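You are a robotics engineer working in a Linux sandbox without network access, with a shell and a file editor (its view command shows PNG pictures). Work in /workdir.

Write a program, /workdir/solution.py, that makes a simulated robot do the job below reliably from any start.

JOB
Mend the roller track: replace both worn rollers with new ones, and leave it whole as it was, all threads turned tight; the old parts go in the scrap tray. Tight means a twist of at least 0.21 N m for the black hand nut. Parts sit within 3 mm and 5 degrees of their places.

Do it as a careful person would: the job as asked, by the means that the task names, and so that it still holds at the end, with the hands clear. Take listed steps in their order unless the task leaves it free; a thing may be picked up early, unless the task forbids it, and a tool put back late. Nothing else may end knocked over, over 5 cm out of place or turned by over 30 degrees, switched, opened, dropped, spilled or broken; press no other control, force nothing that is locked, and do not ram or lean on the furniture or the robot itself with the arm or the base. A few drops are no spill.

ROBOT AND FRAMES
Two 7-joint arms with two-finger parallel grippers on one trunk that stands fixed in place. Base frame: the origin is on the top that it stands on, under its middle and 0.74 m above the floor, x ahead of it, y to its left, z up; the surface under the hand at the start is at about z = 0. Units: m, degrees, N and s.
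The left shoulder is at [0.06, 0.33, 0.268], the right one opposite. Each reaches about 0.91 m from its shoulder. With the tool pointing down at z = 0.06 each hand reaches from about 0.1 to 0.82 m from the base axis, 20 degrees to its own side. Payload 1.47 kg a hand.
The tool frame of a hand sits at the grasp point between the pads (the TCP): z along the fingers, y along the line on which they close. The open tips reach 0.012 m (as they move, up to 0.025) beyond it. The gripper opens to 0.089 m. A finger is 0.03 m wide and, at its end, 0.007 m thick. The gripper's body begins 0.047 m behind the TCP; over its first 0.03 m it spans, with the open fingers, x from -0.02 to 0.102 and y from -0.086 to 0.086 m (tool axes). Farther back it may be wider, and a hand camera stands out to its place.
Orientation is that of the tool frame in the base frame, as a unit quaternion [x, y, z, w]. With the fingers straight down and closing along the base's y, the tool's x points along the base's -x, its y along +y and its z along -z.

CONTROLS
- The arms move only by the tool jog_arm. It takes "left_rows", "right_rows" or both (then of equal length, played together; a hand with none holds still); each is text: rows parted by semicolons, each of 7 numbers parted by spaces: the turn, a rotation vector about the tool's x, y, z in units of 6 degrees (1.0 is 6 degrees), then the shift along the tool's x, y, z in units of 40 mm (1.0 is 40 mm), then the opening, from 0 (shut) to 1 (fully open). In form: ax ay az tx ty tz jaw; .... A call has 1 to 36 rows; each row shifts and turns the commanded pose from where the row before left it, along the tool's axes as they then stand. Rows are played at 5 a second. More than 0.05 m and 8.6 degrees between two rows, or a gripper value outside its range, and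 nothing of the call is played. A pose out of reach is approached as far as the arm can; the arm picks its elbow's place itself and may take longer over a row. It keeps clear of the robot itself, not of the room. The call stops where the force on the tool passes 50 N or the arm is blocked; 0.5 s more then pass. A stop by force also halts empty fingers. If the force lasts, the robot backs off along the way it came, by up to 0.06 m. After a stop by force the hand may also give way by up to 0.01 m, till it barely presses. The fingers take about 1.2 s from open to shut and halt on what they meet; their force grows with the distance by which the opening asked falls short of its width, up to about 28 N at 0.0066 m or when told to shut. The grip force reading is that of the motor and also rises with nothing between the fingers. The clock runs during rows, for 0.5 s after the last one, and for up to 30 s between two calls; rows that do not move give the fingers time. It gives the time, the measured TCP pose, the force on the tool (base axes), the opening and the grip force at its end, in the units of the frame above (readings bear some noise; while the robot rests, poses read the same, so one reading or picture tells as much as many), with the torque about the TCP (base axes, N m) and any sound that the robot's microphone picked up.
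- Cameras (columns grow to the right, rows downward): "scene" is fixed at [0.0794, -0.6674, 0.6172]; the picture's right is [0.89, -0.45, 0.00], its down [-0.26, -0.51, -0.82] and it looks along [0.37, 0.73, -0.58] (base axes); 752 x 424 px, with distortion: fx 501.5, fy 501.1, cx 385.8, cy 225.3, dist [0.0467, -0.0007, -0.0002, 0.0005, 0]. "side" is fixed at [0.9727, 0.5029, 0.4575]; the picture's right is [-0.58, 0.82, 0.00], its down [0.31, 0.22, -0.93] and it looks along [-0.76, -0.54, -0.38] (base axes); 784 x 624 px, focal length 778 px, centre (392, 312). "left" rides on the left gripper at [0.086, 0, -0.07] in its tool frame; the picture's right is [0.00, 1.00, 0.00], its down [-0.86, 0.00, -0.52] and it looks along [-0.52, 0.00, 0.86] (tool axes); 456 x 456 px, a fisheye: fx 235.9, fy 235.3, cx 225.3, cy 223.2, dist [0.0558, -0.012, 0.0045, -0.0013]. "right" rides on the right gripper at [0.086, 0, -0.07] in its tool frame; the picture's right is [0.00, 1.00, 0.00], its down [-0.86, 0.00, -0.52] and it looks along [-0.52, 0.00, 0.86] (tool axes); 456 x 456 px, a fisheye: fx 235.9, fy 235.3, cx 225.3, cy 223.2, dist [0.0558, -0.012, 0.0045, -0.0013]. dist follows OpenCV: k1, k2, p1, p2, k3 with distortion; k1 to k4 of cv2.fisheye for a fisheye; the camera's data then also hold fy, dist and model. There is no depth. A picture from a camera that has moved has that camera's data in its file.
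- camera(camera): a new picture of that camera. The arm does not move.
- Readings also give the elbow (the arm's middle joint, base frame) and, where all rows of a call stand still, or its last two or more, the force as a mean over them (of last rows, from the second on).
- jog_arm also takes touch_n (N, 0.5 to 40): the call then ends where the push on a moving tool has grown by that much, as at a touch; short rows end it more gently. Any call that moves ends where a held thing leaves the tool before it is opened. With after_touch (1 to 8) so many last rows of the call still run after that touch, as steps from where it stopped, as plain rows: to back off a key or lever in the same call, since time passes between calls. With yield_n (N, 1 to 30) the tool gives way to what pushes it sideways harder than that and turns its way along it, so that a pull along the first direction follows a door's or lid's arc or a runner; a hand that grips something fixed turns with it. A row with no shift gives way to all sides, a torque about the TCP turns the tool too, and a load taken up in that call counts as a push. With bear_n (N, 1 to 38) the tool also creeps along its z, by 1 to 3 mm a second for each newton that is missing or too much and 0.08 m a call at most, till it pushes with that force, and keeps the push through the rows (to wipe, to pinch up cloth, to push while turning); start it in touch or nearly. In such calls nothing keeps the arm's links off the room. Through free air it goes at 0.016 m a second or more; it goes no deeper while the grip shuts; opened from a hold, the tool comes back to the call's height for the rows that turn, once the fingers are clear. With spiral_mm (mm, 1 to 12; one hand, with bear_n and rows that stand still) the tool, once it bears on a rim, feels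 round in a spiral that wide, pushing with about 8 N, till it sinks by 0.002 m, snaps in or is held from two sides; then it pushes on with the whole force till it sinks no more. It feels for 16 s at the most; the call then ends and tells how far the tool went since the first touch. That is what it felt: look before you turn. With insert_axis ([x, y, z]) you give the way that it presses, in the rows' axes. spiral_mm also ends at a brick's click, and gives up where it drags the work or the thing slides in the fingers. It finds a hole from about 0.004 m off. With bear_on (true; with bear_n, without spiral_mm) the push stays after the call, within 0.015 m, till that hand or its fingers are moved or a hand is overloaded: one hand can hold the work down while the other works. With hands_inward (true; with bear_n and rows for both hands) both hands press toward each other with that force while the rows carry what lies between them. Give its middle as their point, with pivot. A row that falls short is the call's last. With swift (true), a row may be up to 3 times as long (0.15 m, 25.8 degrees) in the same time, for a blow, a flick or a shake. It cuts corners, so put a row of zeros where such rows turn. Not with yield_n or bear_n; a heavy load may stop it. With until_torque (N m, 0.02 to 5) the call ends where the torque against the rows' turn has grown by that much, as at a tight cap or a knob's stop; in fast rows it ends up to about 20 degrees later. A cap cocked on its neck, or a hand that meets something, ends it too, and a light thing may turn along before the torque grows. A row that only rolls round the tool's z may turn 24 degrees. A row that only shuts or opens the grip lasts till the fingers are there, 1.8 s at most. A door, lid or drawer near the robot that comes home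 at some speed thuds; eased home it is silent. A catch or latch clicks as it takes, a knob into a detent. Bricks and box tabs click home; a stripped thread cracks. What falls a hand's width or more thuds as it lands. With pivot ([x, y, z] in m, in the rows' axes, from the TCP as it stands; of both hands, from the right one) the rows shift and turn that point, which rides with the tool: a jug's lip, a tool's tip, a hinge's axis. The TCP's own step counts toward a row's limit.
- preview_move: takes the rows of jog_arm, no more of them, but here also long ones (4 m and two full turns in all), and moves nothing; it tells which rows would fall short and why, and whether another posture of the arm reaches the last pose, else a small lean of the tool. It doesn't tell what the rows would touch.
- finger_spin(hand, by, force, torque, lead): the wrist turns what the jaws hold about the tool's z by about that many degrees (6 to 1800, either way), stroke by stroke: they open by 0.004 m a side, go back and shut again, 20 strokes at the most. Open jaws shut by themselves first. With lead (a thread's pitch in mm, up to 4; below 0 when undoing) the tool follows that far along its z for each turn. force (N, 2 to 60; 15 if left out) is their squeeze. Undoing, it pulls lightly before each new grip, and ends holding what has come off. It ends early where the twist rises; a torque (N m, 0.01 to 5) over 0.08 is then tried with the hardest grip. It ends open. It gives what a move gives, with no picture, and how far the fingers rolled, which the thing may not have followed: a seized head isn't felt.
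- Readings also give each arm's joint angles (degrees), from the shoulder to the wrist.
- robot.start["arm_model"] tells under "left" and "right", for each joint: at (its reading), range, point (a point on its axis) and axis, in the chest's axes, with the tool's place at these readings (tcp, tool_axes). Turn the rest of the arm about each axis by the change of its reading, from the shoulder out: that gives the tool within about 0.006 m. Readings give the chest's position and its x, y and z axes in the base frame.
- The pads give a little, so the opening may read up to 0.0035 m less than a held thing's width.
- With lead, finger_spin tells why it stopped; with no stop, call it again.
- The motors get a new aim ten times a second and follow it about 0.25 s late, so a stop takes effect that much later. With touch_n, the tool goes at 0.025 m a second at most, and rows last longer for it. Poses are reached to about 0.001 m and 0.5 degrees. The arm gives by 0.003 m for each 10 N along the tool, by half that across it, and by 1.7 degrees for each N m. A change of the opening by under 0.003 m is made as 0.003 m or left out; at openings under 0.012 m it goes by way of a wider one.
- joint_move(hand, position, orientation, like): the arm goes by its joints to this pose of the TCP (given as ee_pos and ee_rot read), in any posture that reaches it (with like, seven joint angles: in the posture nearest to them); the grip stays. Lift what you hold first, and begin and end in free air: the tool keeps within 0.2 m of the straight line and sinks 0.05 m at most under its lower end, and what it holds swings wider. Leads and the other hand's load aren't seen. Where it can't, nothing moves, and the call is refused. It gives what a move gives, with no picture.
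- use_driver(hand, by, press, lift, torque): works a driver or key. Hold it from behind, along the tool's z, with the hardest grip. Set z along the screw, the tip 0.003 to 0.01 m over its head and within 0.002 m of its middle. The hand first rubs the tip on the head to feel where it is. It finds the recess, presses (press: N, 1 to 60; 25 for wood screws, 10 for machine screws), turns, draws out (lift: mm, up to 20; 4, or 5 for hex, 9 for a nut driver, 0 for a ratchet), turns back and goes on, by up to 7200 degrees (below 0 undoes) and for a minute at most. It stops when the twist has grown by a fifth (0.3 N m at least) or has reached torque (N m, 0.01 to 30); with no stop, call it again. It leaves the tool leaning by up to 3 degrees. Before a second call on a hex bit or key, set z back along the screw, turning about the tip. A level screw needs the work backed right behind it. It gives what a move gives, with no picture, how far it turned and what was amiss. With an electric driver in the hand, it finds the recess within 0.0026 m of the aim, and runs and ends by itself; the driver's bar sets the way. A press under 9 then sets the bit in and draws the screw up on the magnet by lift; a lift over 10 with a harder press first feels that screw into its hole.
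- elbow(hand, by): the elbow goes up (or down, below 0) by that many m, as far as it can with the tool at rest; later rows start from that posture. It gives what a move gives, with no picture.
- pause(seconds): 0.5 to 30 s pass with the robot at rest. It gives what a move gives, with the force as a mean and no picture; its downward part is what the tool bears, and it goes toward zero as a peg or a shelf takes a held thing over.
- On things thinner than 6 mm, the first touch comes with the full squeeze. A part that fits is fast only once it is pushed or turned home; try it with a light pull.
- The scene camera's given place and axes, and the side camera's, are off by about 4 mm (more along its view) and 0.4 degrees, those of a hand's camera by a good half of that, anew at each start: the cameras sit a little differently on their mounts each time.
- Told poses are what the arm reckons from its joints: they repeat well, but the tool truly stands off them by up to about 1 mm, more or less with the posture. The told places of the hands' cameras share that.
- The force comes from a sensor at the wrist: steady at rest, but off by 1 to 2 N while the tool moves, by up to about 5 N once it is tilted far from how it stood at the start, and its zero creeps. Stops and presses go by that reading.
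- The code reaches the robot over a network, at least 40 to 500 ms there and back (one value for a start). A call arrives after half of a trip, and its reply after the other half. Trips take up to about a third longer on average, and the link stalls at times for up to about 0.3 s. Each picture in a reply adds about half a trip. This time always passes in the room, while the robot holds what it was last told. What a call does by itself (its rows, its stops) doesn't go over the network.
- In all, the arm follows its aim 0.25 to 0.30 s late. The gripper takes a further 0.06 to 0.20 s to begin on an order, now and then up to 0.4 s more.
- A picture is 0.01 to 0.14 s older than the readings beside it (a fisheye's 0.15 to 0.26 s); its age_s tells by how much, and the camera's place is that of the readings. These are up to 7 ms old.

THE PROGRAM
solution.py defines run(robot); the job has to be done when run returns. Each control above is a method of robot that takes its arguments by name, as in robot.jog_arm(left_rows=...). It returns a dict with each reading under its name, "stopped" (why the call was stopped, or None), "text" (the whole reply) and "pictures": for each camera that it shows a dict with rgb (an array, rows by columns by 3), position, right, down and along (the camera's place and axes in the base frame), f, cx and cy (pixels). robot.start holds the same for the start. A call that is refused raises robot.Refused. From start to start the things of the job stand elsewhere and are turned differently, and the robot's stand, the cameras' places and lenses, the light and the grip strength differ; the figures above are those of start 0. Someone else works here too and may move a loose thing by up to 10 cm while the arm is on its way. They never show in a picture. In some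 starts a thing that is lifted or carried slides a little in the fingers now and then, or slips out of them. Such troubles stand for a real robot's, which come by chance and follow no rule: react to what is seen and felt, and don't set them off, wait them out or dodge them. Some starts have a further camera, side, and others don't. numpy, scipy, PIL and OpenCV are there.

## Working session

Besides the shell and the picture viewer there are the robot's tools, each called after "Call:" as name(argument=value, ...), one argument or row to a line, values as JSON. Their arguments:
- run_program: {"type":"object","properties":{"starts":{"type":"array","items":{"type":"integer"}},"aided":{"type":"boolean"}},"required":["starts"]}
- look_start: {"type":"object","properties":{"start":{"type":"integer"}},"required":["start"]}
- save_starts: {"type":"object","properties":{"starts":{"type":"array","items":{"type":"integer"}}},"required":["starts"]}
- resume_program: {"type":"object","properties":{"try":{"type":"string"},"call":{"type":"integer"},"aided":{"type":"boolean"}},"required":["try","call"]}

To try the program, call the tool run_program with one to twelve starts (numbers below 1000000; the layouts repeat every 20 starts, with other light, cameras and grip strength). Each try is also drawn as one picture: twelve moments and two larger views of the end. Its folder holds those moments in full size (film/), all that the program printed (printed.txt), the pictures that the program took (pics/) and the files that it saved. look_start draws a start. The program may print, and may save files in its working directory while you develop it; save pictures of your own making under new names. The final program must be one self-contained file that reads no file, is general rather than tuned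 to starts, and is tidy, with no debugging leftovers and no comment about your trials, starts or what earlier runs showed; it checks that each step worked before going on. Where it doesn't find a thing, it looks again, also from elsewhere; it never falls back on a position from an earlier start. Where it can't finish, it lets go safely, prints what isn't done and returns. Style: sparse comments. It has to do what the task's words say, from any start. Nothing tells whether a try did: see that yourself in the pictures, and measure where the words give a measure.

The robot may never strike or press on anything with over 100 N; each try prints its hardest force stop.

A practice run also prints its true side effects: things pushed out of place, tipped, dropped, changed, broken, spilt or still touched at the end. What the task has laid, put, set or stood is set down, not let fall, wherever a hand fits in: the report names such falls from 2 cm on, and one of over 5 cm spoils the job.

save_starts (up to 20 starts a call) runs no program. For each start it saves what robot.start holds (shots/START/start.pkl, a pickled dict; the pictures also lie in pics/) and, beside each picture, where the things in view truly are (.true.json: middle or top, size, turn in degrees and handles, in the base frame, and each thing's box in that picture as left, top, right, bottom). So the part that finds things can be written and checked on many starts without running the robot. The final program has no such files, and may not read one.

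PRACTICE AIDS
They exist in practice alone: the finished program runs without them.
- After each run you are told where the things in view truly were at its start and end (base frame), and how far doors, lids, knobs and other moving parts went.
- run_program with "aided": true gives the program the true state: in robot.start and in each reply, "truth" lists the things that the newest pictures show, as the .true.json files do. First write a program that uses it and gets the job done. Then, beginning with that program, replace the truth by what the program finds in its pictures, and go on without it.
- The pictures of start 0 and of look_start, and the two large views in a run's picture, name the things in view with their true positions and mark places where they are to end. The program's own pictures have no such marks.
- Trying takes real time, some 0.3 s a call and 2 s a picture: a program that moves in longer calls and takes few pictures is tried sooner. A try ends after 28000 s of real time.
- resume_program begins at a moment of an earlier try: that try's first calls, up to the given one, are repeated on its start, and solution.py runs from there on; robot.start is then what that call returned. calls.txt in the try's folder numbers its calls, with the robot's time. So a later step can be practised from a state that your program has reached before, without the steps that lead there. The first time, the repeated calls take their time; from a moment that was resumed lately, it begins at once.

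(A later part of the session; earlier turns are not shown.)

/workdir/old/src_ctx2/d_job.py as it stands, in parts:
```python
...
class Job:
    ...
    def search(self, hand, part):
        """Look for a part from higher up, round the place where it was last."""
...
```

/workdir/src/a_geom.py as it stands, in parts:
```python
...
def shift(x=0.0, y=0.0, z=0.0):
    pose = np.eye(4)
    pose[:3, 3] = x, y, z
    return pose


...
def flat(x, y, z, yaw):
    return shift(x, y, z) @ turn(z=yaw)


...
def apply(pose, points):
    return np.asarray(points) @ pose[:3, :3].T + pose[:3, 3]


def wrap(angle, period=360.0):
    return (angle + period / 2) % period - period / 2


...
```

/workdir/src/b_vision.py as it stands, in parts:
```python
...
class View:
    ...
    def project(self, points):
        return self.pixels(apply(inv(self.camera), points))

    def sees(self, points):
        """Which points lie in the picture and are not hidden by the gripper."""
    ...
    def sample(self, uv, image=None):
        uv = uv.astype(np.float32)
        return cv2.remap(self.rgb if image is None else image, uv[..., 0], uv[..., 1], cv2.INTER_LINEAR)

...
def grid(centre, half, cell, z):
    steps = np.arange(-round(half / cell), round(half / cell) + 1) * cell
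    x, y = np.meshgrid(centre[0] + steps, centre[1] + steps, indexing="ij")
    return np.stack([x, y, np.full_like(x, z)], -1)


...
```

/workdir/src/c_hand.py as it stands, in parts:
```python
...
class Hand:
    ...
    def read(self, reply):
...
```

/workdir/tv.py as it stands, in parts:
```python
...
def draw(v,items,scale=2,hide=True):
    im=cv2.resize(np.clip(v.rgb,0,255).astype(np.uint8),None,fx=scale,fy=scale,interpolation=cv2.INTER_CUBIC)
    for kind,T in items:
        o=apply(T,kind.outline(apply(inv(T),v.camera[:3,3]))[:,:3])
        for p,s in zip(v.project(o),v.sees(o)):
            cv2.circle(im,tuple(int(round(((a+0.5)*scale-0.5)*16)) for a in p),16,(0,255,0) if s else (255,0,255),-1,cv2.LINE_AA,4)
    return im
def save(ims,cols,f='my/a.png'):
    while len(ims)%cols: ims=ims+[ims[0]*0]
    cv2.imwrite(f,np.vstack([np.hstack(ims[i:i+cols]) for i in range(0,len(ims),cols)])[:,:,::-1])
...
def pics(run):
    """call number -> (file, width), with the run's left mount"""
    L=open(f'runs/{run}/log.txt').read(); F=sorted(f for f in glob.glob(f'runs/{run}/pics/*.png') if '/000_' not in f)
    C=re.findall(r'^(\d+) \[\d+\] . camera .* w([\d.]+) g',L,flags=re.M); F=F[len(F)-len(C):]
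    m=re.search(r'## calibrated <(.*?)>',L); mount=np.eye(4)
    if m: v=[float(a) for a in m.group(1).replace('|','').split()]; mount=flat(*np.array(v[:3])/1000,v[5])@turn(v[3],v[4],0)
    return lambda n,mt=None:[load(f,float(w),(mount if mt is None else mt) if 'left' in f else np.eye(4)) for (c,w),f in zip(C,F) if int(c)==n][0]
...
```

```bash
cd /workdir && sed -n 1,330p src/d_job.py
```

```text
# ---------------------------------------------------------------- the job

class Part:
    def __init__(self, kind, name):
        self.kind, self.name = kind, name
        self.pose = self.seat = self.spot = self.grip = None
        self.astray = False
        self.blocked = 0


class Job:
    def __init__(self, robot):
        self.robot = robot
        self.table = Table()
        self.left, self.right = Hand(robot, "left", self.table), Hand(robot, "right", self.table)
        self.track = self.tray = self.cradle = None
        self.attempt = 0
        self.nuts = [Part(NUT, "near nut"), Part(NUT, "far nut")]
        self.bridge = Part(BRIDGE, "bridge")
        self.rails = [Part(RAIL, "near rail"), Part(RAIL, "far rail")]
        self.worn = [Part(WORN, "first worn roller"), Part(WORN, "second worn roller")]
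        self.spares = [Part(ROLLER, "first new roller"), Part(ROLLER, "second new roller")]
        self.sound = [Part(ROLLER, "sound roller") for _ in range(4)]
        self.covers = self.nuts + [self.bridge] + self.rails
        self.parts = self.covers + self.worn + self.spares + self.sound
        self.steps = [
            ("find the track, the tray and the new rollers", self.survey),
            *[(f"take off the {part.name}", self.take_off, part) for part in self.covers],
            ("find the worn rollers", self.find_worn),
            *[(f"scrap the {part.name}", self.scrap, part) for part in self.worn],
            *[(f"fit the {part.name}", self.fit, part) for part in self.spares + self.rails[::-1] + [self.bridge]],
            *[(f"tighten the {part.name}", self.tighten, part) for part in self.nuts],
            ("check the finished track", self.inspect),
        ]

    def mend(self):
        """Work through the steps; one that fails is begun anew with empty hands."""
        while self.steps and self.attempt < ATTEMPTS:
            name, action, *arguments = self.steps[0]
            try:
                action(*arguments)
                self.steps.pop(0)
                self.attempt = 0
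            except (Trouble, self.robot.Refused) as trouble:
                print(f"While trying to {name}: {trouble}")
                note("TROUBLE", name, trouble)
                self.attempt += 1
                for hand in (self.left, self.right):
                    self.empty(hand)

    def empty(self, hand):
        """Lay down what the hand holds, open it and lift it clear."""
        hand.aim = hand.pose
        actions = [lambda: hand.load and self.park(hand, hand.load),
                   lambda: hand.load and self.drop_off(hand, hand.load),
                   lambda: hand.jaw == 0 and hand.release(),
                   lambda: hand.rise(CARRY_Z, 0.015)]
        for action in actions:
            try:
                action()
            except (Trouble, self.robot.Refused) as trouble:
                print(f"While clearing the {hand.side} hand: {trouble}")
                hand.aim = hand.pose

    def use(self, hand):
        (self.right if hand is self.left else self.left).rest()
        return hand

    # ---- looking round

    def survey(self):
        left, right = self.left, self.right
        views = [left.view(self.robot.start), right.view(self.robot.start)] if self.attempt == 0 else []
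        ahead = (0.45, 0.36, 0.54)[self.attempt % 3]
        for hand, y in ((right, -0.3), (left, 0.55), (left, 0.3), (left, 0.05)):
            if hand is left:
                right.rest()
            hand.jaw = FULL_OPENING
            hand.travel(flat(ahead, y, HIGH_Z, 0 if self.attempt < 3 else 45 * hand.sign))
            hand.lift_elbow()
            views.append(hand.look())
        for view in views:
            self.table.add(view)
        self.find_track(views[-2:], (0.38, 0.1), 0.4)
        self.measure_track()
        self.find_tray([views[-4], views[-1]])
        self.find_spares(views[-3:-1])
        self.table.chart_airway(self.track, self.low_things())
        seats = [self.track @ shift(side * STUD_X, 0, NUT.seat_z) for side in (-1, 1)]
        seats += [self.track @ shift(z=BRIDGE.seat_z)] + [rail_seat(self.track, side) for side in (-1, 1)]
        for part, seat in zip(self.covers, seats):
            part.pose, part.seat, part.spot = seat, seat, None
        for part in self.rails + [self.bridge] + self.nuts:
            part.spot = self.table.spot(self.left, part.kind, part.seat, self.track, self.low_things())
            note("spot", part.name, part.spot)

    def find_track(self, views, centre, half):
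        found = [bar for view in views for bar in
                 find_bars(view, "white", RAIL.size, RAIL.seat_z + RAIL.top, centre, half, (-STUD_X, STUD_X), 0.5)[:1]]
        note("track", found)
        if not found:
            raise Trouble("the track is not in sight")
        _, x, y, yaw = max(found)
        self.track = flat(x, y, 0, wrap(yaw - 90, 180))

    def measure_track(self):
        views = []
        for y, z, heading in ((0, 0.24, 0), (0.03, 0.17, 90), (0, 0.155, 0), (-0.03, 0.17, -90)):
            self.left.travel(self.track @ flat(0, y, z, heading))
            views.append(self.left.look())
            self.table.add(views[-1])
            if len(views) == 1:
                self.find_track(views, self.track[:2, 3], 0.22)
        mount, track, support = calibrate(views, self.track)
        note("calibrated", mount, track, support)
        if support < 0.5:
            raise Trouble("the track cannot be measured")
        self.left.mount, self.track = mount, track

    def find_tray(self, views):
        found = [bar for view in views for bar in find_bars(view, "red", TRAY_SIZE, 0.02, (0.38, -0.2), 0.35)]
        note("trays", found)
        if not found:
            raise Trouble("the scrap tray is not in sight")
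        _, x, y, yaw = max(found)
        self.tray = flat(x, y, TRAY_RIM, wrap(yaw, 180))

    def find_spares(self, views):
        poses = []
        found = [bar for view in views for bar in
                 find_bars(view, "orange", ROLLER.size, CRADLE_Z, (0.38, 0.38), 0.31, least=0.65)]
        note("spares", found)
        for _, x, y, yaw in sorted(found, reverse=True):
            pose = flat(x, y, CRADLE_Z, wrap(yaw, 180))
            off_track = (np.abs(apply(inv(self.track), pose[:3, 3]))[:2] > (0.1, 0.18)).any()
            if off_track and all(apart(pose, other) > 0.03 for other in poses):
                poses.append(pose)
        if len(poses) < 2:
            raise Trouble("the new rollers are not in sight")
        self.spares[0].pose, self.spares[1].pose = poses[:2]
        self.cradle = flat(*(poses[0][:3, 3] + poses[1][:3, 3]) / 2, yaw_of(poses[0]))

    def low_things(self):
        things = [(self.tray, TRAY_SIZE), (self.cradle, CRADLE_SIZE)]
        for part in self.parts:
            if part.spot is not None:
                things += [(part.spot, part.kind.size), (part.spot, (0.04, 0.09))]
        return things

    def view_slots(self):
        """A view of the track, and which of its slots hold an orange roller."""
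        hand = self.use(self.left)
        hand.jaw = FULL_OPENING
        hand.travel(self.track @ flat(*((-0.05, 0, 0.19, 0), (0, 0.05, 0.2, -90), (-0.03, 0, 0.24, 0))[self.attempt % 3]))
        view = hand.look()
        shares = [view.share("orange", self.track @ shift(0, y, 0.052), (0.07, 0.012)) for y in SLOTS_Y]
        note("orange", shares)
        return view, np.array(shares) > 0.5

    def measure_tray(self, view):
        """Tells whether the tray was found."""
        guesses = [self.tray] + [flat(x, y, TRAY_RIM, yaw) for _, x, y, yaw in
                                 find_bars(view, "red", TRAY_SIZE, 0.02, self.tray[:2, 3], 0.25, least=0.3)[:1]]
        fits = [refine([view], TRAY, guess @ turn(z=quarter), [0.02, 0.02, 0.001, 0, 0, 10], (20, 12, 6, 3))
                for guess in guesses for quarter in (0, 90)]
        pose, support = max(fits, key=lambda fit: fit[1])
        note("tray", pose, [fit[1] for fit in fits])
        if support > 0.65:
            self.tray = flat(*pose[:2, 3], TRAY_RIM, wrap(yaw_of(pose), 180))
        return support > 0.65

    def sightings(self, hand, part):
        """Poses that the part may have: its last one, then those seen from above and from further round."""
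        kind, last = part.kind, part.pose
        if not part.astray:
            yield last, []
        others = [p.pose for p in self.parts if p is not part and p.kind is kind and p.pose is not None]
        round_about = [(-0.12, 0, HIGH_Z), (0.08, 0, HIGH_Z), (-0.04, 0.14, HIGH_Z), (-0.04, -0.14, HIGH_Z)]
        for offset in [(0, 0, 0.22)] + round_about:
            outlook = flat(*(at_height(last, 0)[:3, 3] + offset), hand.azimuth(last) if offset[0] else yaw_of(hand.pose))
            if offset[0] and hand.strain(outlook) > 1:
                continue
            hand.jaw = FULL_OPENING
            hand.travel(outlook)
            view, fits = hand.look(), []
            for z in {round(height, 2) for height in (last[2, 3], kind.bottom, kind.seat_z)}:
                for score, x, y, yaw in find_bars(view, kind.colour, kind.size, z + kind.top, last[:2, 3], 0.3, least=0.4)[:8]:
                    guess = flat(x, y, z, yaw_of(last) + (0 if kind is NUT else wrap(yaw - yaw_of(last), 180)))
                    pose, support = refine([view], kind, guess, kind.fallen)
                    within_reach = hand.strain(pose) < 1.25 and self.table.at(self.table.airway, pose[:3, 3]) > 0.04
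                    if (support > 0.45 and within_reach and -0.015 < pose[2, 3] - kind.bottom < 0.115
                            and all(apart(pose, other) > 0.02 for other in others)):
                        note("candidate", score, guess, pose, support)
                        fits.append((support + score - apart(pose, last), pose))
            if fits:
                yield max(fits, key=lambda fit: fit[0])[1], [view]

    def locate(self, hand, part):
        """Bring the open hand just above a part, and measure the part from there."""
        kind, last = part.kind, part.pose
        for guess, views in self.sightings(hand, part):
            part.pose = guess
            for _ in range(3):
                hand.jaw = kind.size[1] + 0.018
                hand.travel(shift(z=0.045) @ self.grasp(hand, part))
                pose, support = refine(views + [hand.look()], kind, part.pose, kind.fallen if views else kind.lying)
                note("locate", part.name, part.pose, pose, support)
                if support < (0.55 if views else 0.7):
                    break
                change, part.pose = norm(pose[:3, 3] - part.pose[:3, 3]), pose
                if change < 0.006:
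                    part.astray, part.blocked = False, part.blocked if apart(pose, last) < 0.02 else 0
                    return
        part.pose = last
        raise Trouble(f"the {part.name} is not found")

    # ---- handling

    def grasp(self, hand, part):
        """Where to grip: at the middle, or further along where that is blocked or out of reach."""
        kind = part.kind
        middle = flat(*part.pose[:3, 3], yaw_of(part.pose))
        if kind is not NUT:
            middle = middle @ turn(y=lean_of(part.pose)[1])
        slack = np.clip(kind.size[0] / 2 - 0.022, 0, 0.05)
        wanted = slack * (0, 1, -1)[part.blocked % 3]
        along = min(np.linspace(-slack, slack, 21), key=lambda x: abs(x - wanted)
                    + 5 * max(0, abs(apart(middle @ shift(x), hand.base) - 0.44) - 0.25))
        return middle @ shift(along, 0, kind.grip_z)

    def close_on(self, hand, part):
        kind, grasp = part.kind, self.grasp(hand, part)
        hand.jaw = kind.size[1] + 0.018
        hand.travel(shift(z=0.035) @ grasp)
        if hand.lower(grasp, 0.005, 4.0):
            if hand.z > grasp[2, 3] + 0.005:
                part.blocked += 1
                if kind is NUT:
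                    part.pose = flat(*part.pose[:3, 3], hand.azimuth(grasp) + wrap(hand.wrist(grasp) + 50, 180))
                raise Trouble(f"something is in the way of the fingers at the {part.name}")
            hand.rise(hand.z + 0.0025)
        hand.grip(0.0)
        if abs(hand.width - kind.size[1]) > 0.003:
            raise Trouble(f"the fingers missed the {part.name}")
        held = as_six(inv(hand.pose) @ part.pose)
        part.grip = shift(held[0], 0, held[2])
        if kind in (RAIL, BRIDGE) and refine([hand.look()], kind, hand.pose @ part.grip, kind.lying)[1] < 0.68:
            raise Trouble(f"the {part.name} is not where it was gripped")

    def unscrew(self, hand, nut):
        for _ in range(5):
            hand.spin(-1800, lead=-THREAD_PITCH_MM, torque=0.8)
            if hand.jaw == 0 or hand.stopped:
                break
        if hand.jaw != 0:
            nut.astray = True
            raise Trouble(f"the {nut.name} has not come off")

    def take(self, hand, part):
        """Grip a part and lift it out of its place."""
        if part.kind is not WORN or self.attempt:
            self.locate(hand, part)
        if part in self.covers and part.grip is None and apart(part.pose, part.seat) < 0.002:
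            part.seat = part.pose
        self.close_on(hand, part)
        if part.kind is NUT and apart(part.pose, part.seat) < 0.005:
            self.unscrew(hand, part)
        hand.load, part.blocked = part, 0
        hand.rise(hand.z + 0.05, 0.008)

    def in_hand(self, hand, part):
        """Measure how the part hangs in the fingers, in which it may have slid down."""
        kind = part.kind
        if kind is WORN:
            return
        view, held = hand.look(), hand.pose @ part.grip
        pose, support = refine([view], kind, held, kind.held)
        if support < 0.65:
            fits = [refine([view], kind, held @ shift(z=-0.006) @ turn(y=pitch), kind.held) for pitch in (0, -7, 7)]
            pose, support = max(fits + [(pose, support + 0.1)], key=lambda fit: fit[1])
        slide = as_six(inv(held) @ pose)
        note("in hand", part.name, part.grip, inv(hand.pose) @ pose, support)
        if kind is not NUT and slide[2] > -0.0015 and abs(slide[4]) < 1.2:
            pose, support = refine([view], kind, held, np.multiply(kind.held, (1, 1, 0, 0, 0, 1)))
            note("   level", inv(hand.pose) @ pose, support)
        if support > 0.45:
            part.grip = inv(hand.pose) @ pose

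    def let_go(self, hand, part, place):
        hand.release()
        part.pose = place
        hand.rise(hand.z + 0.04)

    def touch_down(self, hand, part, place):
        """Lower the held part to that pose; tells whether it came to rest there."""
        target = place @ inv(part.grip)
        touched = hand.lower(shift(z=0.01) @ target, 0.005) or hand.lower(shift(z=-0.008) @ target)
        note("down", part.name, inv(target) @ hand.pose)
        return touched and hand.z - target[2, 3] < 0.008

    def park(self, hand, part):
        """Lay the held part on a free spot of the table."""
        for _ in range(3):
            if part.spot is None:
                part.spot = self.table.spot(hand, part.kind, hand.pose, self.track, self.low_things())
            hand.travel(shift(z=0.045) @ part.spot @ inv(part.grip))
            self.in_hand(hand, part)
            if self.touch_down(hand, part, part.spot):
                self.let_go(hand, part, part.spot)
                return
            self.table.bare &= ~self.table.under([(part.spot, part.kind.size)])
            part.spot = None
        raise Trouble(f"the {part.name} does not come to rest on the table")

    def drop_off(self, hand, part):
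        """Lower the held part onto whatever is under it."""
        hand.lower(at_height(hand.aim, 0.02), 0.004)
        part.astray = True
        self.let_go(hand, part, hand.pose @ part.grip)

    def insert(self, hand, part, seat, depth):
        """Lower the held part into its seat, feeling for the holes where it catches."""
        for _ in range(2):
            hand.travel(shift(z=depth + 0.015) @ seat @ inv(part.grip))
            self.in_hand(hand, part)
            target = seat @ inv(part.grip)
            hand.settle(shift(z=depth + 0.003) @ target)
            for push in range(4):
```

```bash
cd /workdir && sed -n '331,$p' src/d_job.py; cat src/z_dev.py; cat hook_drop.py; cat build.py
```

```text
                if push:
                    hand.jog([hand.aim] * 3, bear_n=8, spiral_mm=3)
                hand.lower(at_height(hand.aim, target[2, 3] - 0.004) if push else shift(z=-0.004) @ target)
                note("insert", part.name, push, inv(target) @ hand.pose)
                if hand.z - target[2, 3] < (0.004 if push else 0.0025):
                    return
            hand.rise(target[2, 3] + depth + 0.015, 0.008)
        raise Trouble(f"the {part.name} does not go into its seat")

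    def check_seat(self, hand, part):
        pose, support = refine([hand.look()], part.kind, part.seat, part.kind.seated)
        ends = [(side * part.kind.size[0] / 2, 0, 0) for side in (-1, 1)]
        note("seated", part.name, inv(part.seat) @ pose, support)
        part.astray = support < 0.55 or norm(apply(pose, ends) - apply(part.seat, ends), axis=1).max() > 0.003
        if part.astray:
            raise Trouble(f"the {part.name} does not sit in its place")

    # ---- the steps

    def take_off(self, part):
        hand = self.use(self.left)
        self.take(hand, part)
        self.park(hand, part)

    def find_worn(self):
        _, orange = self.view_slots()
        if orange.sum() != len(self.sound):
            raise Trouble("the worn rollers are not told from the sound ones")
        for part, y in zip(self.worn + self.sound, [*SLOTS_Y[~orange], *SLOTS_Y[orange]]):
            part.pose = part.seat = self.track @ shift(0, y, ROLLER.seat_z)
        for spare, worn in zip(self.spares, self.worn):
            spare.seat = worn.seat

    def scrap(self, worn):
        hand = self.use(min(self.left, self.right, key=lambda h: max(h.strain(self.tray), h.strain(worn.pose), 0.8)))
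        self.take(hand, worn)
        for back, height in ((0.02, CARRY_Z), (0.0, 0.2), (0.02, CARRY_Z), (0.04, 0.26)):
            hand.travel(at_height(self.tray, height) @ shift(-back))
            view = hand.look()
            if not self.measure_tray(view):
                continue
            lanes = [self.tray @ shift(0, y, TRAY_FLOOR + WORN.bottom - TRAY_RIM) for y in (-0.028, 0.028)]
            place, aimed = max(lanes, key=lambda lane: view.share("red", lane, (0.13, 0.05))), self.tray
            note("lanes", [view.share("red", lane, (0.13, 0.05)) for lane in lanes])
            hand.travel(shift(z=0.045) @ place @ inv(worn.grip))
            if self.touch_down(hand, worn, place) and self.measure_tray(hand.look()) and apart(aimed, self.tray) < 0.015:
                self.let_go(hand, worn, place)
                return
        raise Trouble(f"the {worn.name} does not come to rest in the tray")

    def fit(self, part):
        hand = self.use(self.left)
        self.take(hand, part)
        self.insert(hand, part, part.seat, 0.024 if part.kind is ROLLER else STUD_TOP - part.kind.seat_z + part.kind.bottom)
        self.let_go(hand, part, part.seat)
        self.check_seat(hand, part)

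    def tighten(self, nut):
        hand = self.use(self.left)
        self.take(hand, nut)
        thread = shift(z=THREAD_LENGTH) @ nut.seat
        self.insert(hand, nut, thread, STUD_TOP - thread[2, 3] + NUT.bottom)
        hand.release()
        nut.pose, nut.astray = nut.seat, True
        hand.settle(thread @ shift(z=NUT.grip_z + 0.001))
        for _ in range(4):
            hand.spin(1800, lead=THREAD_PITCH_MM, torque=TIGHT_NM)
            if hand.stopped:
                break
        hand.spin(90, torque=TIGHT_NM)
        if "torque asked" not in hand.stopped:
            raise Trouble(f"the {nut.name} has not become tight")
        hand.travel(at_height(nut.seat, CARRY_Z))
        self.check_seat(hand, nut)

    def inspect(self):
        view, orange = self.view_slots()
        supports = [refine([view], part.kind, part.seat, part.kind.seated, (3, 2))[1] for part in self.covers]
        note("inspect", supports)
        self.left.rest()
        if not orange.all() or min(supports) < 0.35:
            raise Trouble("the track does not look whole")


def run(robot):
    job = Job(robot)
    job.mend()
    if job.steps:
        print("Not done: " + "; ".join(step[0] for step in job.steps))
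    else:
        print("The track is mended.")


# ================= development only
import pickle, io, base64, traceback, time
np.set_printoptions(suppress=True, linewidth=250, precision=2)
LOG = open('log.txt', 'w', buffering=1)
def fmt(a):
    if isinstance(a, np.ndarray) and a.shape == (4, 4):
        s = as_six(turn(z=-yaw_of(a)) @ a); return '<%.1f %.1f %.1f | %.1f %.1f %.1f>' % (*(a[:3, 3] * 1000), s[3], s[4], yaw_of(a))
    if isinstance(a, (float, np.floating)): return '%.3f' % a
    if isinstance(a, (list, tuple)): return '[' + ' '.join(fmt(b) for b in a) + ']'
    return str(a)
def note(*a): print('##', *[fmt(b) for b in a], file=LOG)
class Spy:
    def __init__(s, robot, n=0):
        s.r, s.start, s.Refused, s.n = robot, robot.start, robot.Refused, n
    def __getattr__(s, name):
        def call(**k):
            s.n += 1
            try: o = getattr(s.r, name)(**k)
            except s.r.Refused as e:
                print(s.n, name, 'REFUSED', e, file=LOG); raise
            if name == 'pause': s.last = o; return o
            reply = o
            if name == 'camera': o = {**s.last, **o}
            h = k.get('hand') or k.get('camera') or ('left' if 'left_rows' in k else 'right')
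            if h not in ('left', 'right'): h = 'left'
            T = shift(*o[h + '_ee_pos']); T[:3, :3] = Rotation.from_quat(o[h + '_ee_rot']).as_matrix()
            kk = {a: (b.count(';') + 1 if a.endswith('rows') else b) for a, b in k.items() if a not in ('hand', 'camera')}
            x = [l for l in o['text'].split('\n') if not l.startswith(('left', 'right', 'chest', 'time_s', 'stopped'))]
            st = (o['stopped'] or '').replace('the force on the tool changed by as much as was asked', 'TOUCH')
            print(f"{s.n} [{o['time_s']:.0f}] {h[0]} {name[:6]} {','.join(f'{a[-7:]}={b}' for a, b in kk.items())} {fmt(T @ FINGERS_DOWN)} F{o[h + '_force']} M{o[h + '_moment']} w{o[h + '_gripper_width']} g{o[h + '_gripper_force']:.0f} q{np.round(o[h + '_joint angles']).astype(int)[[1, 3, 6]]} {st} {x if x and name != 'camera' else ''}", file=LOG)
            if name == 'camera' and 'truth' in o:
                print('   TRUE', ' '.join(f"{t['name'].split()[-1] if 'worn' not in t['name'] else 'worn'}{[round(c * 1000) for c in t['centre']]}@{t['yaw']:.0f}/{t['tilt']}" for t in o['truth'] if 'centre' in t), file=LOG)
            return reply
        return call
class P(pickle.Pickler):
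    def persistent_id(s, o):
        if isinstance(o, Spy): return 'robot'
        for n, v in globals().items():
            if v is o and (isinstance(v, Kind) or n in ('Job', 'Hand', 'Part', 'Table', 'View')): return n
def _loader(spy):
    class U(pickle.Unpickler):
        def persistent_load(s, n): return spy if n == 'robot' else globals()[n]
    return U
def _dump(job):
    pack = lambda o: (type(o).__name__, dict(o.__dict__))
    objs = {}
    def enc(v):
        if isinstance(v, Spy): return ('@robot',)
        if isinstance(v, Kind): return ('@kind', [n for n, g in globals().items() if g is v][0])
        if type(v).__name__ in ('Job', 'Hand', 'Part', 'Table', 'View'):
            if id(v) not in objs:
                objs[id(v)] = None
                objs[id(v)] = (type(v).__name__, {a: enc(b) for a, b in v.__dict__.items() if not (a == 'points' and isinstance(v, Table))})
            return ('@obj', id(v))
        if hasattr(v, '__self__') and hasattr(v, '__func__'): return ('@meth', enc(v.__self__), v.__name__)
        if isinstance(v, list): return [enc(a) for a in v]
        if isinstance(v, tuple): return tuple(enc(a) for a in v)
        if isinstance(v, dict): return {a: enc(b) for a, b in v.items()}
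        return v
    return enc(job), objs
def _load(data, spy):
    root, objs = data
    made = {i: (Table() if c == 'Table' else object.__new__(globals()[c])) for i, (c, _) in objs.items()}
    def dec(v):
        if isinstance(v, tuple) and v and isinstance(v[0], str) and v[0][:1] == '@':
            return spy if v[0] == '@robot' else globals()[v[1]] if v[0] == '@kind' else made[v[1]] if v[0] == '@obj' else getattr(dec(v[1]), v[2])
        if isinstance(v, list): return [dec(a) for a in v]
        if isinstance(v, tuple): return tuple(dec(a) for a in v)
        if isinstance(v, dict): return {a: dec(b) for a, b in v.items()}
        return v
    for i, (_, d) in objs.items(): made[i].__dict__.update(dec(d))
    return dec(root)
import zlib
RESUME = None
STOP_AT = None
def hook(job): pass
#OPTIONS
_Job, _run = Job, run
class Steps(list):
    def __getitem__(s, i):
        if i == 0 and s.job is not None:
            step = list.__getitem__(s, 0)
            note('STEP', step[0], 'at call', s.job.robot.n, 'cpu', time.process_time())
            open(f'ck_{s.job.robot.n}.pkl', 'wb').write(zlib.compress(pickle.dumps(_dump(s.job))))
            if STOP_AT and STOP_AT in step[0]: raise SystemExit
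        return list.__getitem__(s, i)
def run(robot):
    spy = Spy(robot, RESUME[0] if RESUME else 0)
    job = _load(pickle.loads(zlib.decompress(base64.b64decode(RESUME[1]))), spy) if RESUME else _Job(spy)
    job.steps = Steps(job.steps); job.steps.job = job
    init = Job.__init__
    Job.__new__ = lambda c, *a: job if a else object.__new__(c)
    Job.__init__ = lambda s, r: None
    try:
        hook(job)
        _run(spy)
    except SystemExit: pass
    except Exception:
        traceback.print_exc(file=LOG); print(traceback.format_exc()[-600:])
    note('END', [s[0] for s in job.steps][:1])
import random
def hook(job):
    rng = random.Random(str(job.robot.start['left_ee_pos']) + 'SEED')
    done = set()
    def want(phase):
        key = (list.__getitem__(job.steps, 0)[0], phase)
        if key in done: return False
        done.add(key)
        return rng.random() < PROB
    def drop(hand):
        part, hand.load = hand.load, None
        note('DROP', part.name, hand.pose)
        hand.grip(part.kind.size[1] + 0.008); hand.load = part; hand.jaw = 0.02 if part.kind is BRIDGE else 0.01
        hand.width = 0.0; hand.load = None
        part.pose, part.astray = flat(*hand.pose[:2, 3], part.pose[2, 3], yaw_of(hand.pose)), True
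        hand.jaw = part.kind.size[1] + 0.008
        raise Trouble('test drop')
    rise, down, inh = Hand.rise, Job.touch_down, Job.in_hand
    def my_rise(s, z, step=0.03):
        if s.load and step == 0.008 and want('lift'):
            s.move(shift(rng.uniform(-.002, .002), rng.uniform(-.002, .002), 0) @ at_height(s.aim, s.z + rng.uniform(0.02, 0.034)) if s.load.kind not in (RAIL, BRIDGE) or s.z < 0.05 else at_height(s.aim, s.z + rng.uniform(0.02, 0.034)), 0.008); drop(s)
        rise(s, z, step)
    def my_down(s, hand, part, place):
        if want('down'):
            hand.lower(shift(z=rng.uniform(0.02, 0.032)) @ place @ inv(part.grip), 0.005); drop(hand)
        return down(s, hand, part, place)
    def my_inh(s, hand, part):
        inh(s, hand, part)
        if apart(hand.pose, part.seat) < 0.06 and want('insert'):
            hand.move(shift(rng.uniform(-.002, .002), rng.uniform(-.002, .002), 0) @ hand.aim); drop(hand)
    Hand.rise, Job.touch_down, Job.in_hand = my_rise, my_down, my_inh
PROB = 0.5
"""build.py [final] [resume RUN CALL] [stop TEXT] [hook FILE]"""
import sys,glob,base64,re
a=sys.argv[1:]
src=''.join(open(f).read() for f in sorted(glob.glob('src/[a-y]_*.py')))
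if 'final' in a:
    src=re.sub(r'^ *note\(.*\)\n','',src,flags=re.M)
else:
    opt=''
    if 'resume' in a:
        r,c=a[a.index('resume')+1:a.index('resume')+3]
        opt+=f"RESUME = ({c}, {base64.b64encode(open(f'runs/{r}/ck_{c}.pkl','rb').read())!r})\n"
    if 'stop' in a: opt+=f"STOP_AT = {a[a.index('stop')+1]!r}\n"
    if 'hook' in a: opt+=open(a[a.index('hook')+1]).read()
    src+=open('src/z_dev.py').read().replace('#OPTIONS',opt)
compile(src,'solution.py','exec'); open('solution.py','w').write(src); print(len(src.split('\n')),'lines')
```

```bash
cd /workdir && ls runs | tail -20; for r in 012_start2 012_start23 012_start31; do echo == $r; grep -E '## (STEP|DROP|TROUBLE|END|candidate)' runs/$r/log.txt | tail -22 | cut -c1-200; done
```

```text
010_start17
010_start18
010_start19
010_start9
011_start0
011_start1
011_start11
011_start12
011_start13
011_start16
011_start18
011_start4
011_start6
011_start9
012_start12
012_start2
012_start23
012_start25
012_start27
012_start31
== 012_start2
## candidate 0.484 <454.0 -136.6 50.0 | 0.0 0.0 36.0> <461.6 -136.2 58.6 | -0.0 0.8 34.6> 0.488
## candidate 0.542 <466.0 -118.6 10.0 | 0.0 0.0 36.0> <473.9 -118.7 19.8 | -0.0 0.8 34.7> 0.488
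## TROUBLE scrap the first worn roller the first worn roller is not found
## STEP scrap the first worn roller at call 293 cpu 68.259
## candidate 0.581 <394.0 -44.6 50.0 | 0.0 0.0 36.0> <390.2 -39.1 73.7 | -0.1 5.4 34.9> 0.573
## candidate 0.505 <400.0 -166.6 10.0 | 0.0 0.0 30.0> <395.1 -172.9 18.7 | -0.0 -1.5 33.0> 0.476
## candidate 0.544 <402.0 -32.6 50.0 | 0.0 0.0 36.0> <398.1 -22.8 101.7 | -0.1 5.4 33.2> 0.475
## candidate 0.586 <408.0 -30.6 10.0 | 0.0 0.0 36.0> <406.3 -19.7 24.4 | -0.2 6.8 33.3> 0.476
## candidate 0.521 <454.0 -136.6 50.0 | 0.0 0.0 36.0> <461.7 -136.1 58.9 | -0.0 0.9 34.3> 0.476
## candidate 0.565 <464.0 -120.6 10.0 | 0.0 0.0 36.0> <474.4 -118.4 19.3 | -0.0 1.6 34.4> 0.451
## TROUBLE scrap the first worn roller the first worn roller is not found
## STEP scrap the first worn roller at call 329 cpu 81.448
## candidate 0.587 <394.0 -44.6 50.0 | 0.0 0.0 36.0> <391.0 -37.2 69.2 | -0.0 2.7 33.9> 0.476
## candidate 0.568 <406.0 -30.6 10.0 | 0.0 0.0 30.0> <405.8 -16.7 20.6 | 0.1 1.8 33.8> 0.451
## candidate 0.669 <462.0 -54.6 50.0 | 0.0 0.0 -54.0> <464.0 -47.0 67.2 | -0.0 0.1 -56.4> 0.488
## candidate 0.461 <414.0 -160.6 50.0 | 0.0 0.0 30.0> <410.6 -165.7 56.5 | -0.0 -1.6 33.2> 0.463
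## candidate 0.473 <400.0 -166.6 10.0 | 0.0 0.0 30.0> <395.4 -172.8 18.3 | -0.0 -1.5 33.0> 0.463
## candidate 0.611 <400.0 -32.6 50.0 | 0.0 0.0 36.0> <398.6 -22.4 104.2 | -0.1 4.9 33.2> 0.487
## candidate 0.511 <454.0 -136.6 50.0 | 0.0 0.0 36.0> <461.8 -136.5 59.2 | -0.0 1.1 34.3> 0.488
## candidate 0.560 <464.0 -120.6 10.0 | 0.0 0.0 36.0> <474.0 -119.1 20.2 | -0.0 1.2 34.5> 0.476
## TROUBLE scrap the first worn roller the first worn roller is not found
## END [scrap the first worn roller]
== 012_start23
## STEP take off the bridge at call 88 cpu 12.222
## candidate 0.459 <307.9 589.8 80.0 | 0.0 0.0 -3.1> <304.2 592.8 3.3 | 0.0 0.7 -0.8> 0.981
## candidate 0.798 <307.9 591.8 10.0 | 0.0 0.0 -3.1> <303.8 592.9 0.4 | 0.1 2.5 -0.7> 0.981
## STEP take off the near rail at call 107 cpu 14.292
## STEP take off the far rail at call 127 cpu 14.586
## STEP find the worn rollers at call 147 cpu 14.835
## STEP scrap the first worn roller at call 151 cpu 14.884
## DROP first worn roller <324.2 -247.1 54.0 | 0.0 0.0 -22.4>
## TROUBLE scrap the first worn roller test drop
## STEP scrap the first worn roller at call 165 cpu 16.514
## candidate 0.542 <404.2 -245.2 50.0 | 0.0 0.0 -108.0> <408.9 -247.2 77.0 | 0.0 -0.8 -112.3> 0.463
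## candidate 0.608 <408.2 -233.2 10.0 | 0.0 0.0 -108.0> <412.6 -239.5 56.0 | 0.1 -1.9 -112.2> 0.487
## TROUBLE scrap the first worn roller the left arm does not reach [ 0.41 -0.24  0.34]
## STEP scrap the first worn roller at call 175 cpu 19.337
## TROUBLE scrap the first worn roller the left arm does not reach [ 0.41 -0.24  0.34]
## STEP scrap the first worn roller at call 178 cpu 19.356
## TROUBLE scrap the first worn roller the left arm does not reach [ 0.41 -0.24  0.34]
## STEP scrap the first worn roller at call 181 cpu 19.379
## TROUBLE scrap the first worn roller the left arm does not reach [ 0.41 -0.23  0.34]
## STEP scrap the first worn roller at call 184 cpu 19.402
## TROUBLE scrap the first worn roller the left arm does not reach [ 0.41 -0.23  0.34]
## END [scrap the first worn roller]
== 012_start31
## DROP first worn roller <275.7 -311.5 53.8 | -0.2 -0.0 -5.8>
## TROUBLE scrap the first worn roller test drop
## STEP scrap the first worn roller at call 259 cpu 37.543
## candidate 0.650 <343.8 -345.6 50.0 | 0.0 0.0 84.0> <351.3 -341.3 65.7 | 0.0 1.8 84.3> 0.488
## candidate 0.695 <347.8 -329.6 10.0 | 0.0 0.0 84.0> <358.3 -320.6 20.1 | 0.0 3.1 84.4> 0.451
## TROUBLE scrap the first worn roller the first worn roller is not found
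## STEP scrap the first worn roller at call 277 cpu 47.739
## candidate 0.655 <343.8 -345.6 50.0 | 0.0 0.0 84.0> <351.4 -341.3 65.5 | 0.0 2.6 84.1> 0.488
## candidate 0.701 <347.8 -331.6 10.0 | 0.0 0.0 84.0> <358.3 -321.1 20.7 | 0.0 3.0 84.2> 0.451
## TROUBLE scrap the first worn roller the first worn roller is not found
## STEP scrap the first worn roller at call 295 cpu 58.135
## candidate 0.631 <343.8 -345.6 50.0 | 0.0 0.0 84.0> <351.2 -341.7 65.8 | 0.0 1.9 84.3> 0.476
## candidate 0.695 <347.8 -329.6 10.0 | 0.0 0.0 84.0> <358.0 -321.4 20.6 | 0.0 2.4 84.3> 0.451
## TROUBLE scrap the first worn roller the first worn roller is not found
## STEP scrap the first worn roller at call 313 cpu 68.202
## candidate 0.649 <343.8 -345.6 50.0 | 0.0 0.0 84.0> <351.0 -342.3 67.3 | 0.0 2.4 84.2> 0.500
## TROUBLE scrap the first worn roller the first worn roller is not found
## STEP scrap the first worn roller at call 331 cpu 77.912
## candidate 0.497 <323.8 -293.6 50.0 | 0.0 0.0 -6.0> <338.8 -290.1 99.1 | -0.0 3.2 -6.5> 0.476
## candidate 0.634 <343.8 -345.6 50.0 | 0.0 0.0 84.0> <351.4 -340.9 65.0 | 0.0 1.8 84.5> 0.476
## TROUBLE scrap the first worn roller the first worn roller is not found
## END [scrap the first worn roller]
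```

```bash
cd /workdir && cat tv.py; cat lg.sh; ls runs/012_start2 runs/012_start2/pics | head -60
```

```text
import sys,json,time,pickle
exec(open('src/a_geom.py').read()+open('src/b_vision.py').read())
np.set_printoptions(suppress=True,linewidth=200,precision=2)
def load(f,opening=0.089,mount=np.eye(4)):
    d=json.load(open(f.replace('.png','.json'))); d['rgb']=cv2.imread(f)[:,:,::-1].copy()
    told=shift(*d['position']); told[:3,:3]=Rotation.from_matrix(np.array([d['right'],d['down'],d['along']]).T).as_matrix()
    m=shift(0.086,0,-0.07); m[:3,:3]=Rotation.from_matrix(np.array([[0,1,0],[-0.856,0,-0.517],[-0.517,0,0.856]]).T).as_matrix()
    return View(d,told@inv(m),opening,mount,np.ones(3))
def mm(T): s=as_six(T); return np.r_[s[:3]*1000,s[3:]]
def draw(v,items,scale=2,hide=True):
    im=cv2.resize(np.clip(v.rgb,0,255).astype(np.uint8),None,fx=scale,fy=scale,interpolation=cv2.INTER_CUBIC)
    for kind,T in items:
        o=apply(T,kind.outline(apply(inv(T),v.camera[:3,3]))[:,:3])
        for p,s in zip(v.project(o),v.sees(o)):
            cv2.circle(im,tuple(int(round(((a+0.5)*scale-0.5)*16)) for a in p),16,(0,255,0) if s else (255,0,255),-1,cv2.LINE_AA,4)
    return im
def save(ims,cols,f='my/a.png'):
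    while len(ims)%cols: ims=ims+[ims[0]*0]
    cv2.imwrite(f,np.vstack([np.hstack(ims[i:i+cols]) for i in range(0,len(ims),cols)])[:,:,::-1])
import re,glob
def pics(run):
    """call number -> (file, width), with the run's left mount"""
    L=open(f'runs/{run}/log.txt').read(); F=sorted(f for f in glob.glob(f'runs/{run}/pics/*.png') if '/000_' not in f)
    C=re.findall(r'^(\d+) \[\d+\] . camera .* w([\d.]+) g',L,flags=re.M); F=F[len(F)-len(C):]
    m=re.search(r'## calibrated <(.*?)>',L); mount=np.eye(4)
    if m: v=[float(a) for a in m.group(1).replace('|','').split()]; mount=flat(*np.array(v[:3])/1000,v[5])@turn(v[3],v[4],0)
    return lambda n,mt=None:[load(f,float(w),(mount if mt is None else mt) if 'left' in f else np.eye(4)) for (c,w),f in zip(C,F) if int(c)==n][0]
def crop(v,items,centre,half=70,scale=4):
    im=draw(v,items,scale); u,w=(v.project(np.array(centre))*scale).astype(int); h=int(half*scale)
    im=np.pad(im,((h,h),(h,h),(0,0))); return im[w:w+2*h,u:u+2*h]
#!/bin/bash
# lg.sh RUN FROM TO [width]
sed -n "/$2/,/$3/p" runs/$1/log.txt | grep -v TRUE | sed -E 's/; the commanded pose now.*got//; s/ jog_ar (ft|ht)_/ /; s/stopped in row ([0-9]+) \((left|right) hand\)/@\1/; s/ M\[[^]]*\]//' | cut -c1-${4:-170}
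runs/012_start2:
calls.txt
ck_0.pkl
ck_104.pkl
ck_123.pkl
ck_142.pkl
ck_155.pkl
ck_176.pkl
ck_181.pkl
ck_195.pkl
ck_226.pkl
ck_257.pkl
ck_293.pkl
ck_32.pkl
ck_329.pkl
ck_44.pkl
ck_65.pkl
ck_84.pkl
film
film.png
log.txt
pics
printed.txt
solution.py

runs/012_start2/pics:
000_left.json
000_left.png
000_right.json
000_right.png
000_scene.json
000_scene.png
000_side.json
000_side.png
006_right.json
006_right.png
014_left.json
014_left.png
019_left.json
019_left.png
024_left.json
024_left.png
029_left.json
029_left.png
033_left.json
033_left.png
037_left.json
037_left.png
041_left.json
041_left.png
045_left.json
045_left.png
061_left.json
061_left.png
067_left.json
067_left.png
077_left.json
077_left.png
086_left.json
086_left.png
```

```bash
cd /workdir && for r in 012_start2 012_start23 012_start31; do echo == $r; grep -A14 'DROP first worn' runs/$r/log.txt | grep -E 'camera' | cut -c1-120; done; python3 - <<'E'
exec(open('tv.py').read())
import re
ims=[]
for r in ['012_start2','012_start23','012_start31']:
    L=open(f'runs/{r}/log.txt').read(); L=L[L.index('DROP first worn'):]
    C=re.findall(r'^(\d+) \[\d+\] . camera',L,flags=re.M)[:2]
    for c in C:
        ims.append(draw(pics(r)(int(c)),[],1))
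save(ims,3)
E
```

```text
== 012_start2
198 [723] l camera  <385.9 -72.9 219.9 | 0.3 -0.2 33.9> F[-0.1, -0.6, -0.3] M[0.07, -0.02, 0.0] w0.0889 g0 q[ 12 106  91
202 [732] l camera  <266.3 -72.5 339.7 | -0.3 -0.1 -50.9> F[0.0, -0.9, -0.1] M[0.13, 0.0, 0.0] w0.0889 g0 q[ -8 104   7]
== 012_start23
168 [645] l camera  <324.5 -246.9 219.6 | 0.0 -0.1 -22.4> F[-0.3, -0.3, 0.4] M[0.05, -0.04, 0.0] w0.0889 g0 q[58 68 18] 
172 [654] l camera  <412.5 -238.5 113.8 | -0.1 -1.7 -112.2> F[0.0, -0.5, 0.7] M[0.07, 0.01, 0.0] w0.0458 g0 q[ 62  66 -7
== 012_start31
262 [900] r camera  <275.9 -310.7 219.4 | -0.2 -0.2 -6.0> F[0.2, -0.4, -0.5] M[0.05, 0.03, 0.01] w0.0888 g0 q[-55 160  1
266 [908] r camera  <356.1 -310.7 339.6 | -0.2 0.0 4.8> F[0.0, -0.6, -0.4] M[0.09, -0.01, 0.01] w0.0888 g0 q[-36 130   2
269 [914] r camera  <235.5 -171.2 339.1 | -0.2 0.0 4.8> F[0.1, -0.4, -0.4] M[0.07, 0.02, 0.01] w0.0888 g0 q[-50 136  22]
```

View /workdir/my/a.png

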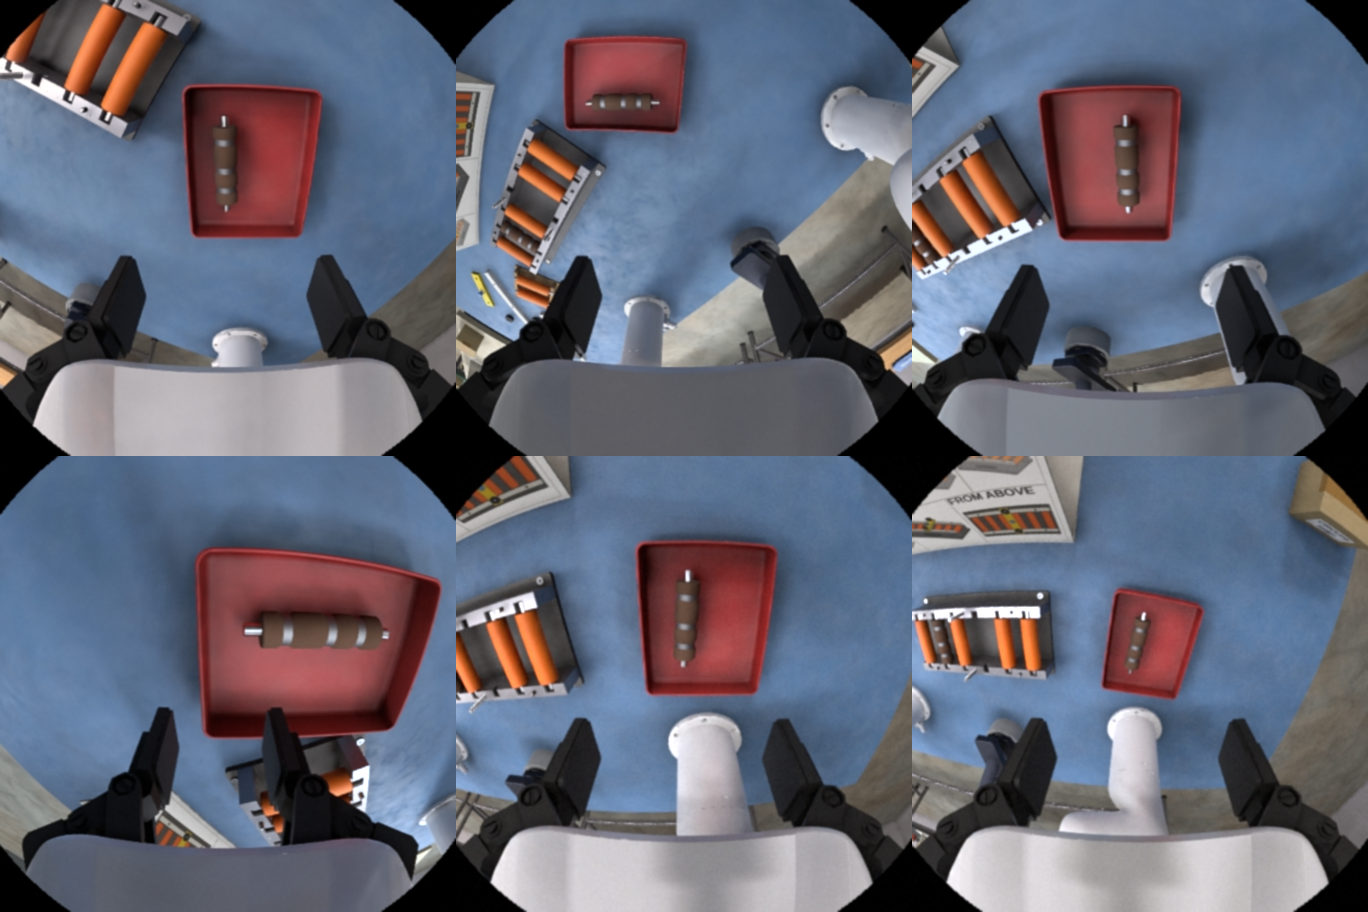

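```bash
cd /workdir && cat > t_tray.py <<'E'
exec(open('tv.py').read())
import re,os
def pose(s):
    v=[float(a) for a in s.replace('|','').split()]; return flat(*np.array(v[:3])/1000,v[5])
for r in sorted(os.listdir('runs')):
    if r[:3] not in('011','012'): continue
    L=open(f'runs/{r}/log.txt').read()
    P=pics(r); out=[]
    cam=None;tray=None;n=0;drop=False
    for line in L.split('\n'):
        m=re.match(r'(\d+) \[\d+\] . camera +<(.*?)>',line)
        if m:
            cam=int(m.group(1)); z=pose(m.group(2))[2,3]
            if drop and z>0.2 and len(out)<5: todo=('drop',cam,tray)
            else: continue
        elif line.startswith('## tray <'):
            tray=pose(re.search('<(.*?)>',line).group(1))
            if z<0.12: continue
            todo=('n%d'%n,cam,tray)
        else:
            if 'STEP scrap the second' in line: n=1
            if 'DROP first worn' in line: drop=True
            continue
        v=P(todo[1]); pts=apply(todo[2]@shift(z=-0.017),grid((0,0),0.5,0.02,0)*(0.175,0.135,0)); seen=v.sees(pts)
        hue,sat,val=cv2.split(cv2.cvtColor(v.sample(v.project(pts)),cv2.COLOR_RGB2HSV)); hue=wrap(hue)
        a=((hue>-20)&(hue<9)&(sat>0.45)&(val>45))[seen].mean(); b=((hue>-20)&(hue<9)&(sat>0.3))[seen].mean()
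        out.append('%s %.2f/%.2f h%.0f s%.2f'%(todo[0],1-a,1-b,np.median(hue),np.median(sat)))
    print(r,' | '.join(out))
E
python3 t_tray.py
```

```text
011_start0 n0 0.20/0.18 h-1 s0.60 | n1 0.33/0.31 h-1 s0.55
011_start1 n0 0.23/0.20 h-2 s0.52 | n1 0.46/0.29 h-2 s0.49
011_start11 n0 0.20/0.18 h-0 s0.55 | n1 0.36/0.28 h0 s0.52
011_start12 
011_start13 n0 0.20/0.18 h-1 s0.58 | n1 0.30/0.28 h-1 s0.55
011_start16 n0 0.24/0.22 h-1 s0.56 | n1 0.33/0.30 h-1 s0.54
011_start18 n0 0.26/0.21 h-1 s0.51 | n1 0.45/0.30 h-0 s0.47
011_start4 n0 0.23/0.19 h-1 s0.56 | n1 0.33/0.28 h-1 s0.52
011_start6 n0 0.21/0.18 h0 s0.60 | n1 0.32/0.29 h0 s0.55
011_start9 n0 0.24/0.23 h-1 s0.60 | n1 0.30/0.29 h-1 s0.58
012_start12 
012_start2 n0 0.22/0.20 h-1 s0.58 | drop 0.14/0.11 h-1 s0.57 | drop 0.19/0.10 h-3 s0.51 | drop 0.22/0.11 h-2 s0.50 | drop 0.13/0.10 h-3 s0.54
012_start23 n0 0.21/0.18 h-1 s0.52 | drop 0.24/0.11 h-1 s0.48
012_start25 
012_start27 
012_start31 n0 0.20/0.18 h-0 s0.56 | drop 0.12/0.10 h-0 s0.56 | drop 0.12/0.10 h-1 s0.56 | drop 0.12/0.11 h-0 s0.60 | drop 0.22/0.11 h-1 s0.50
```

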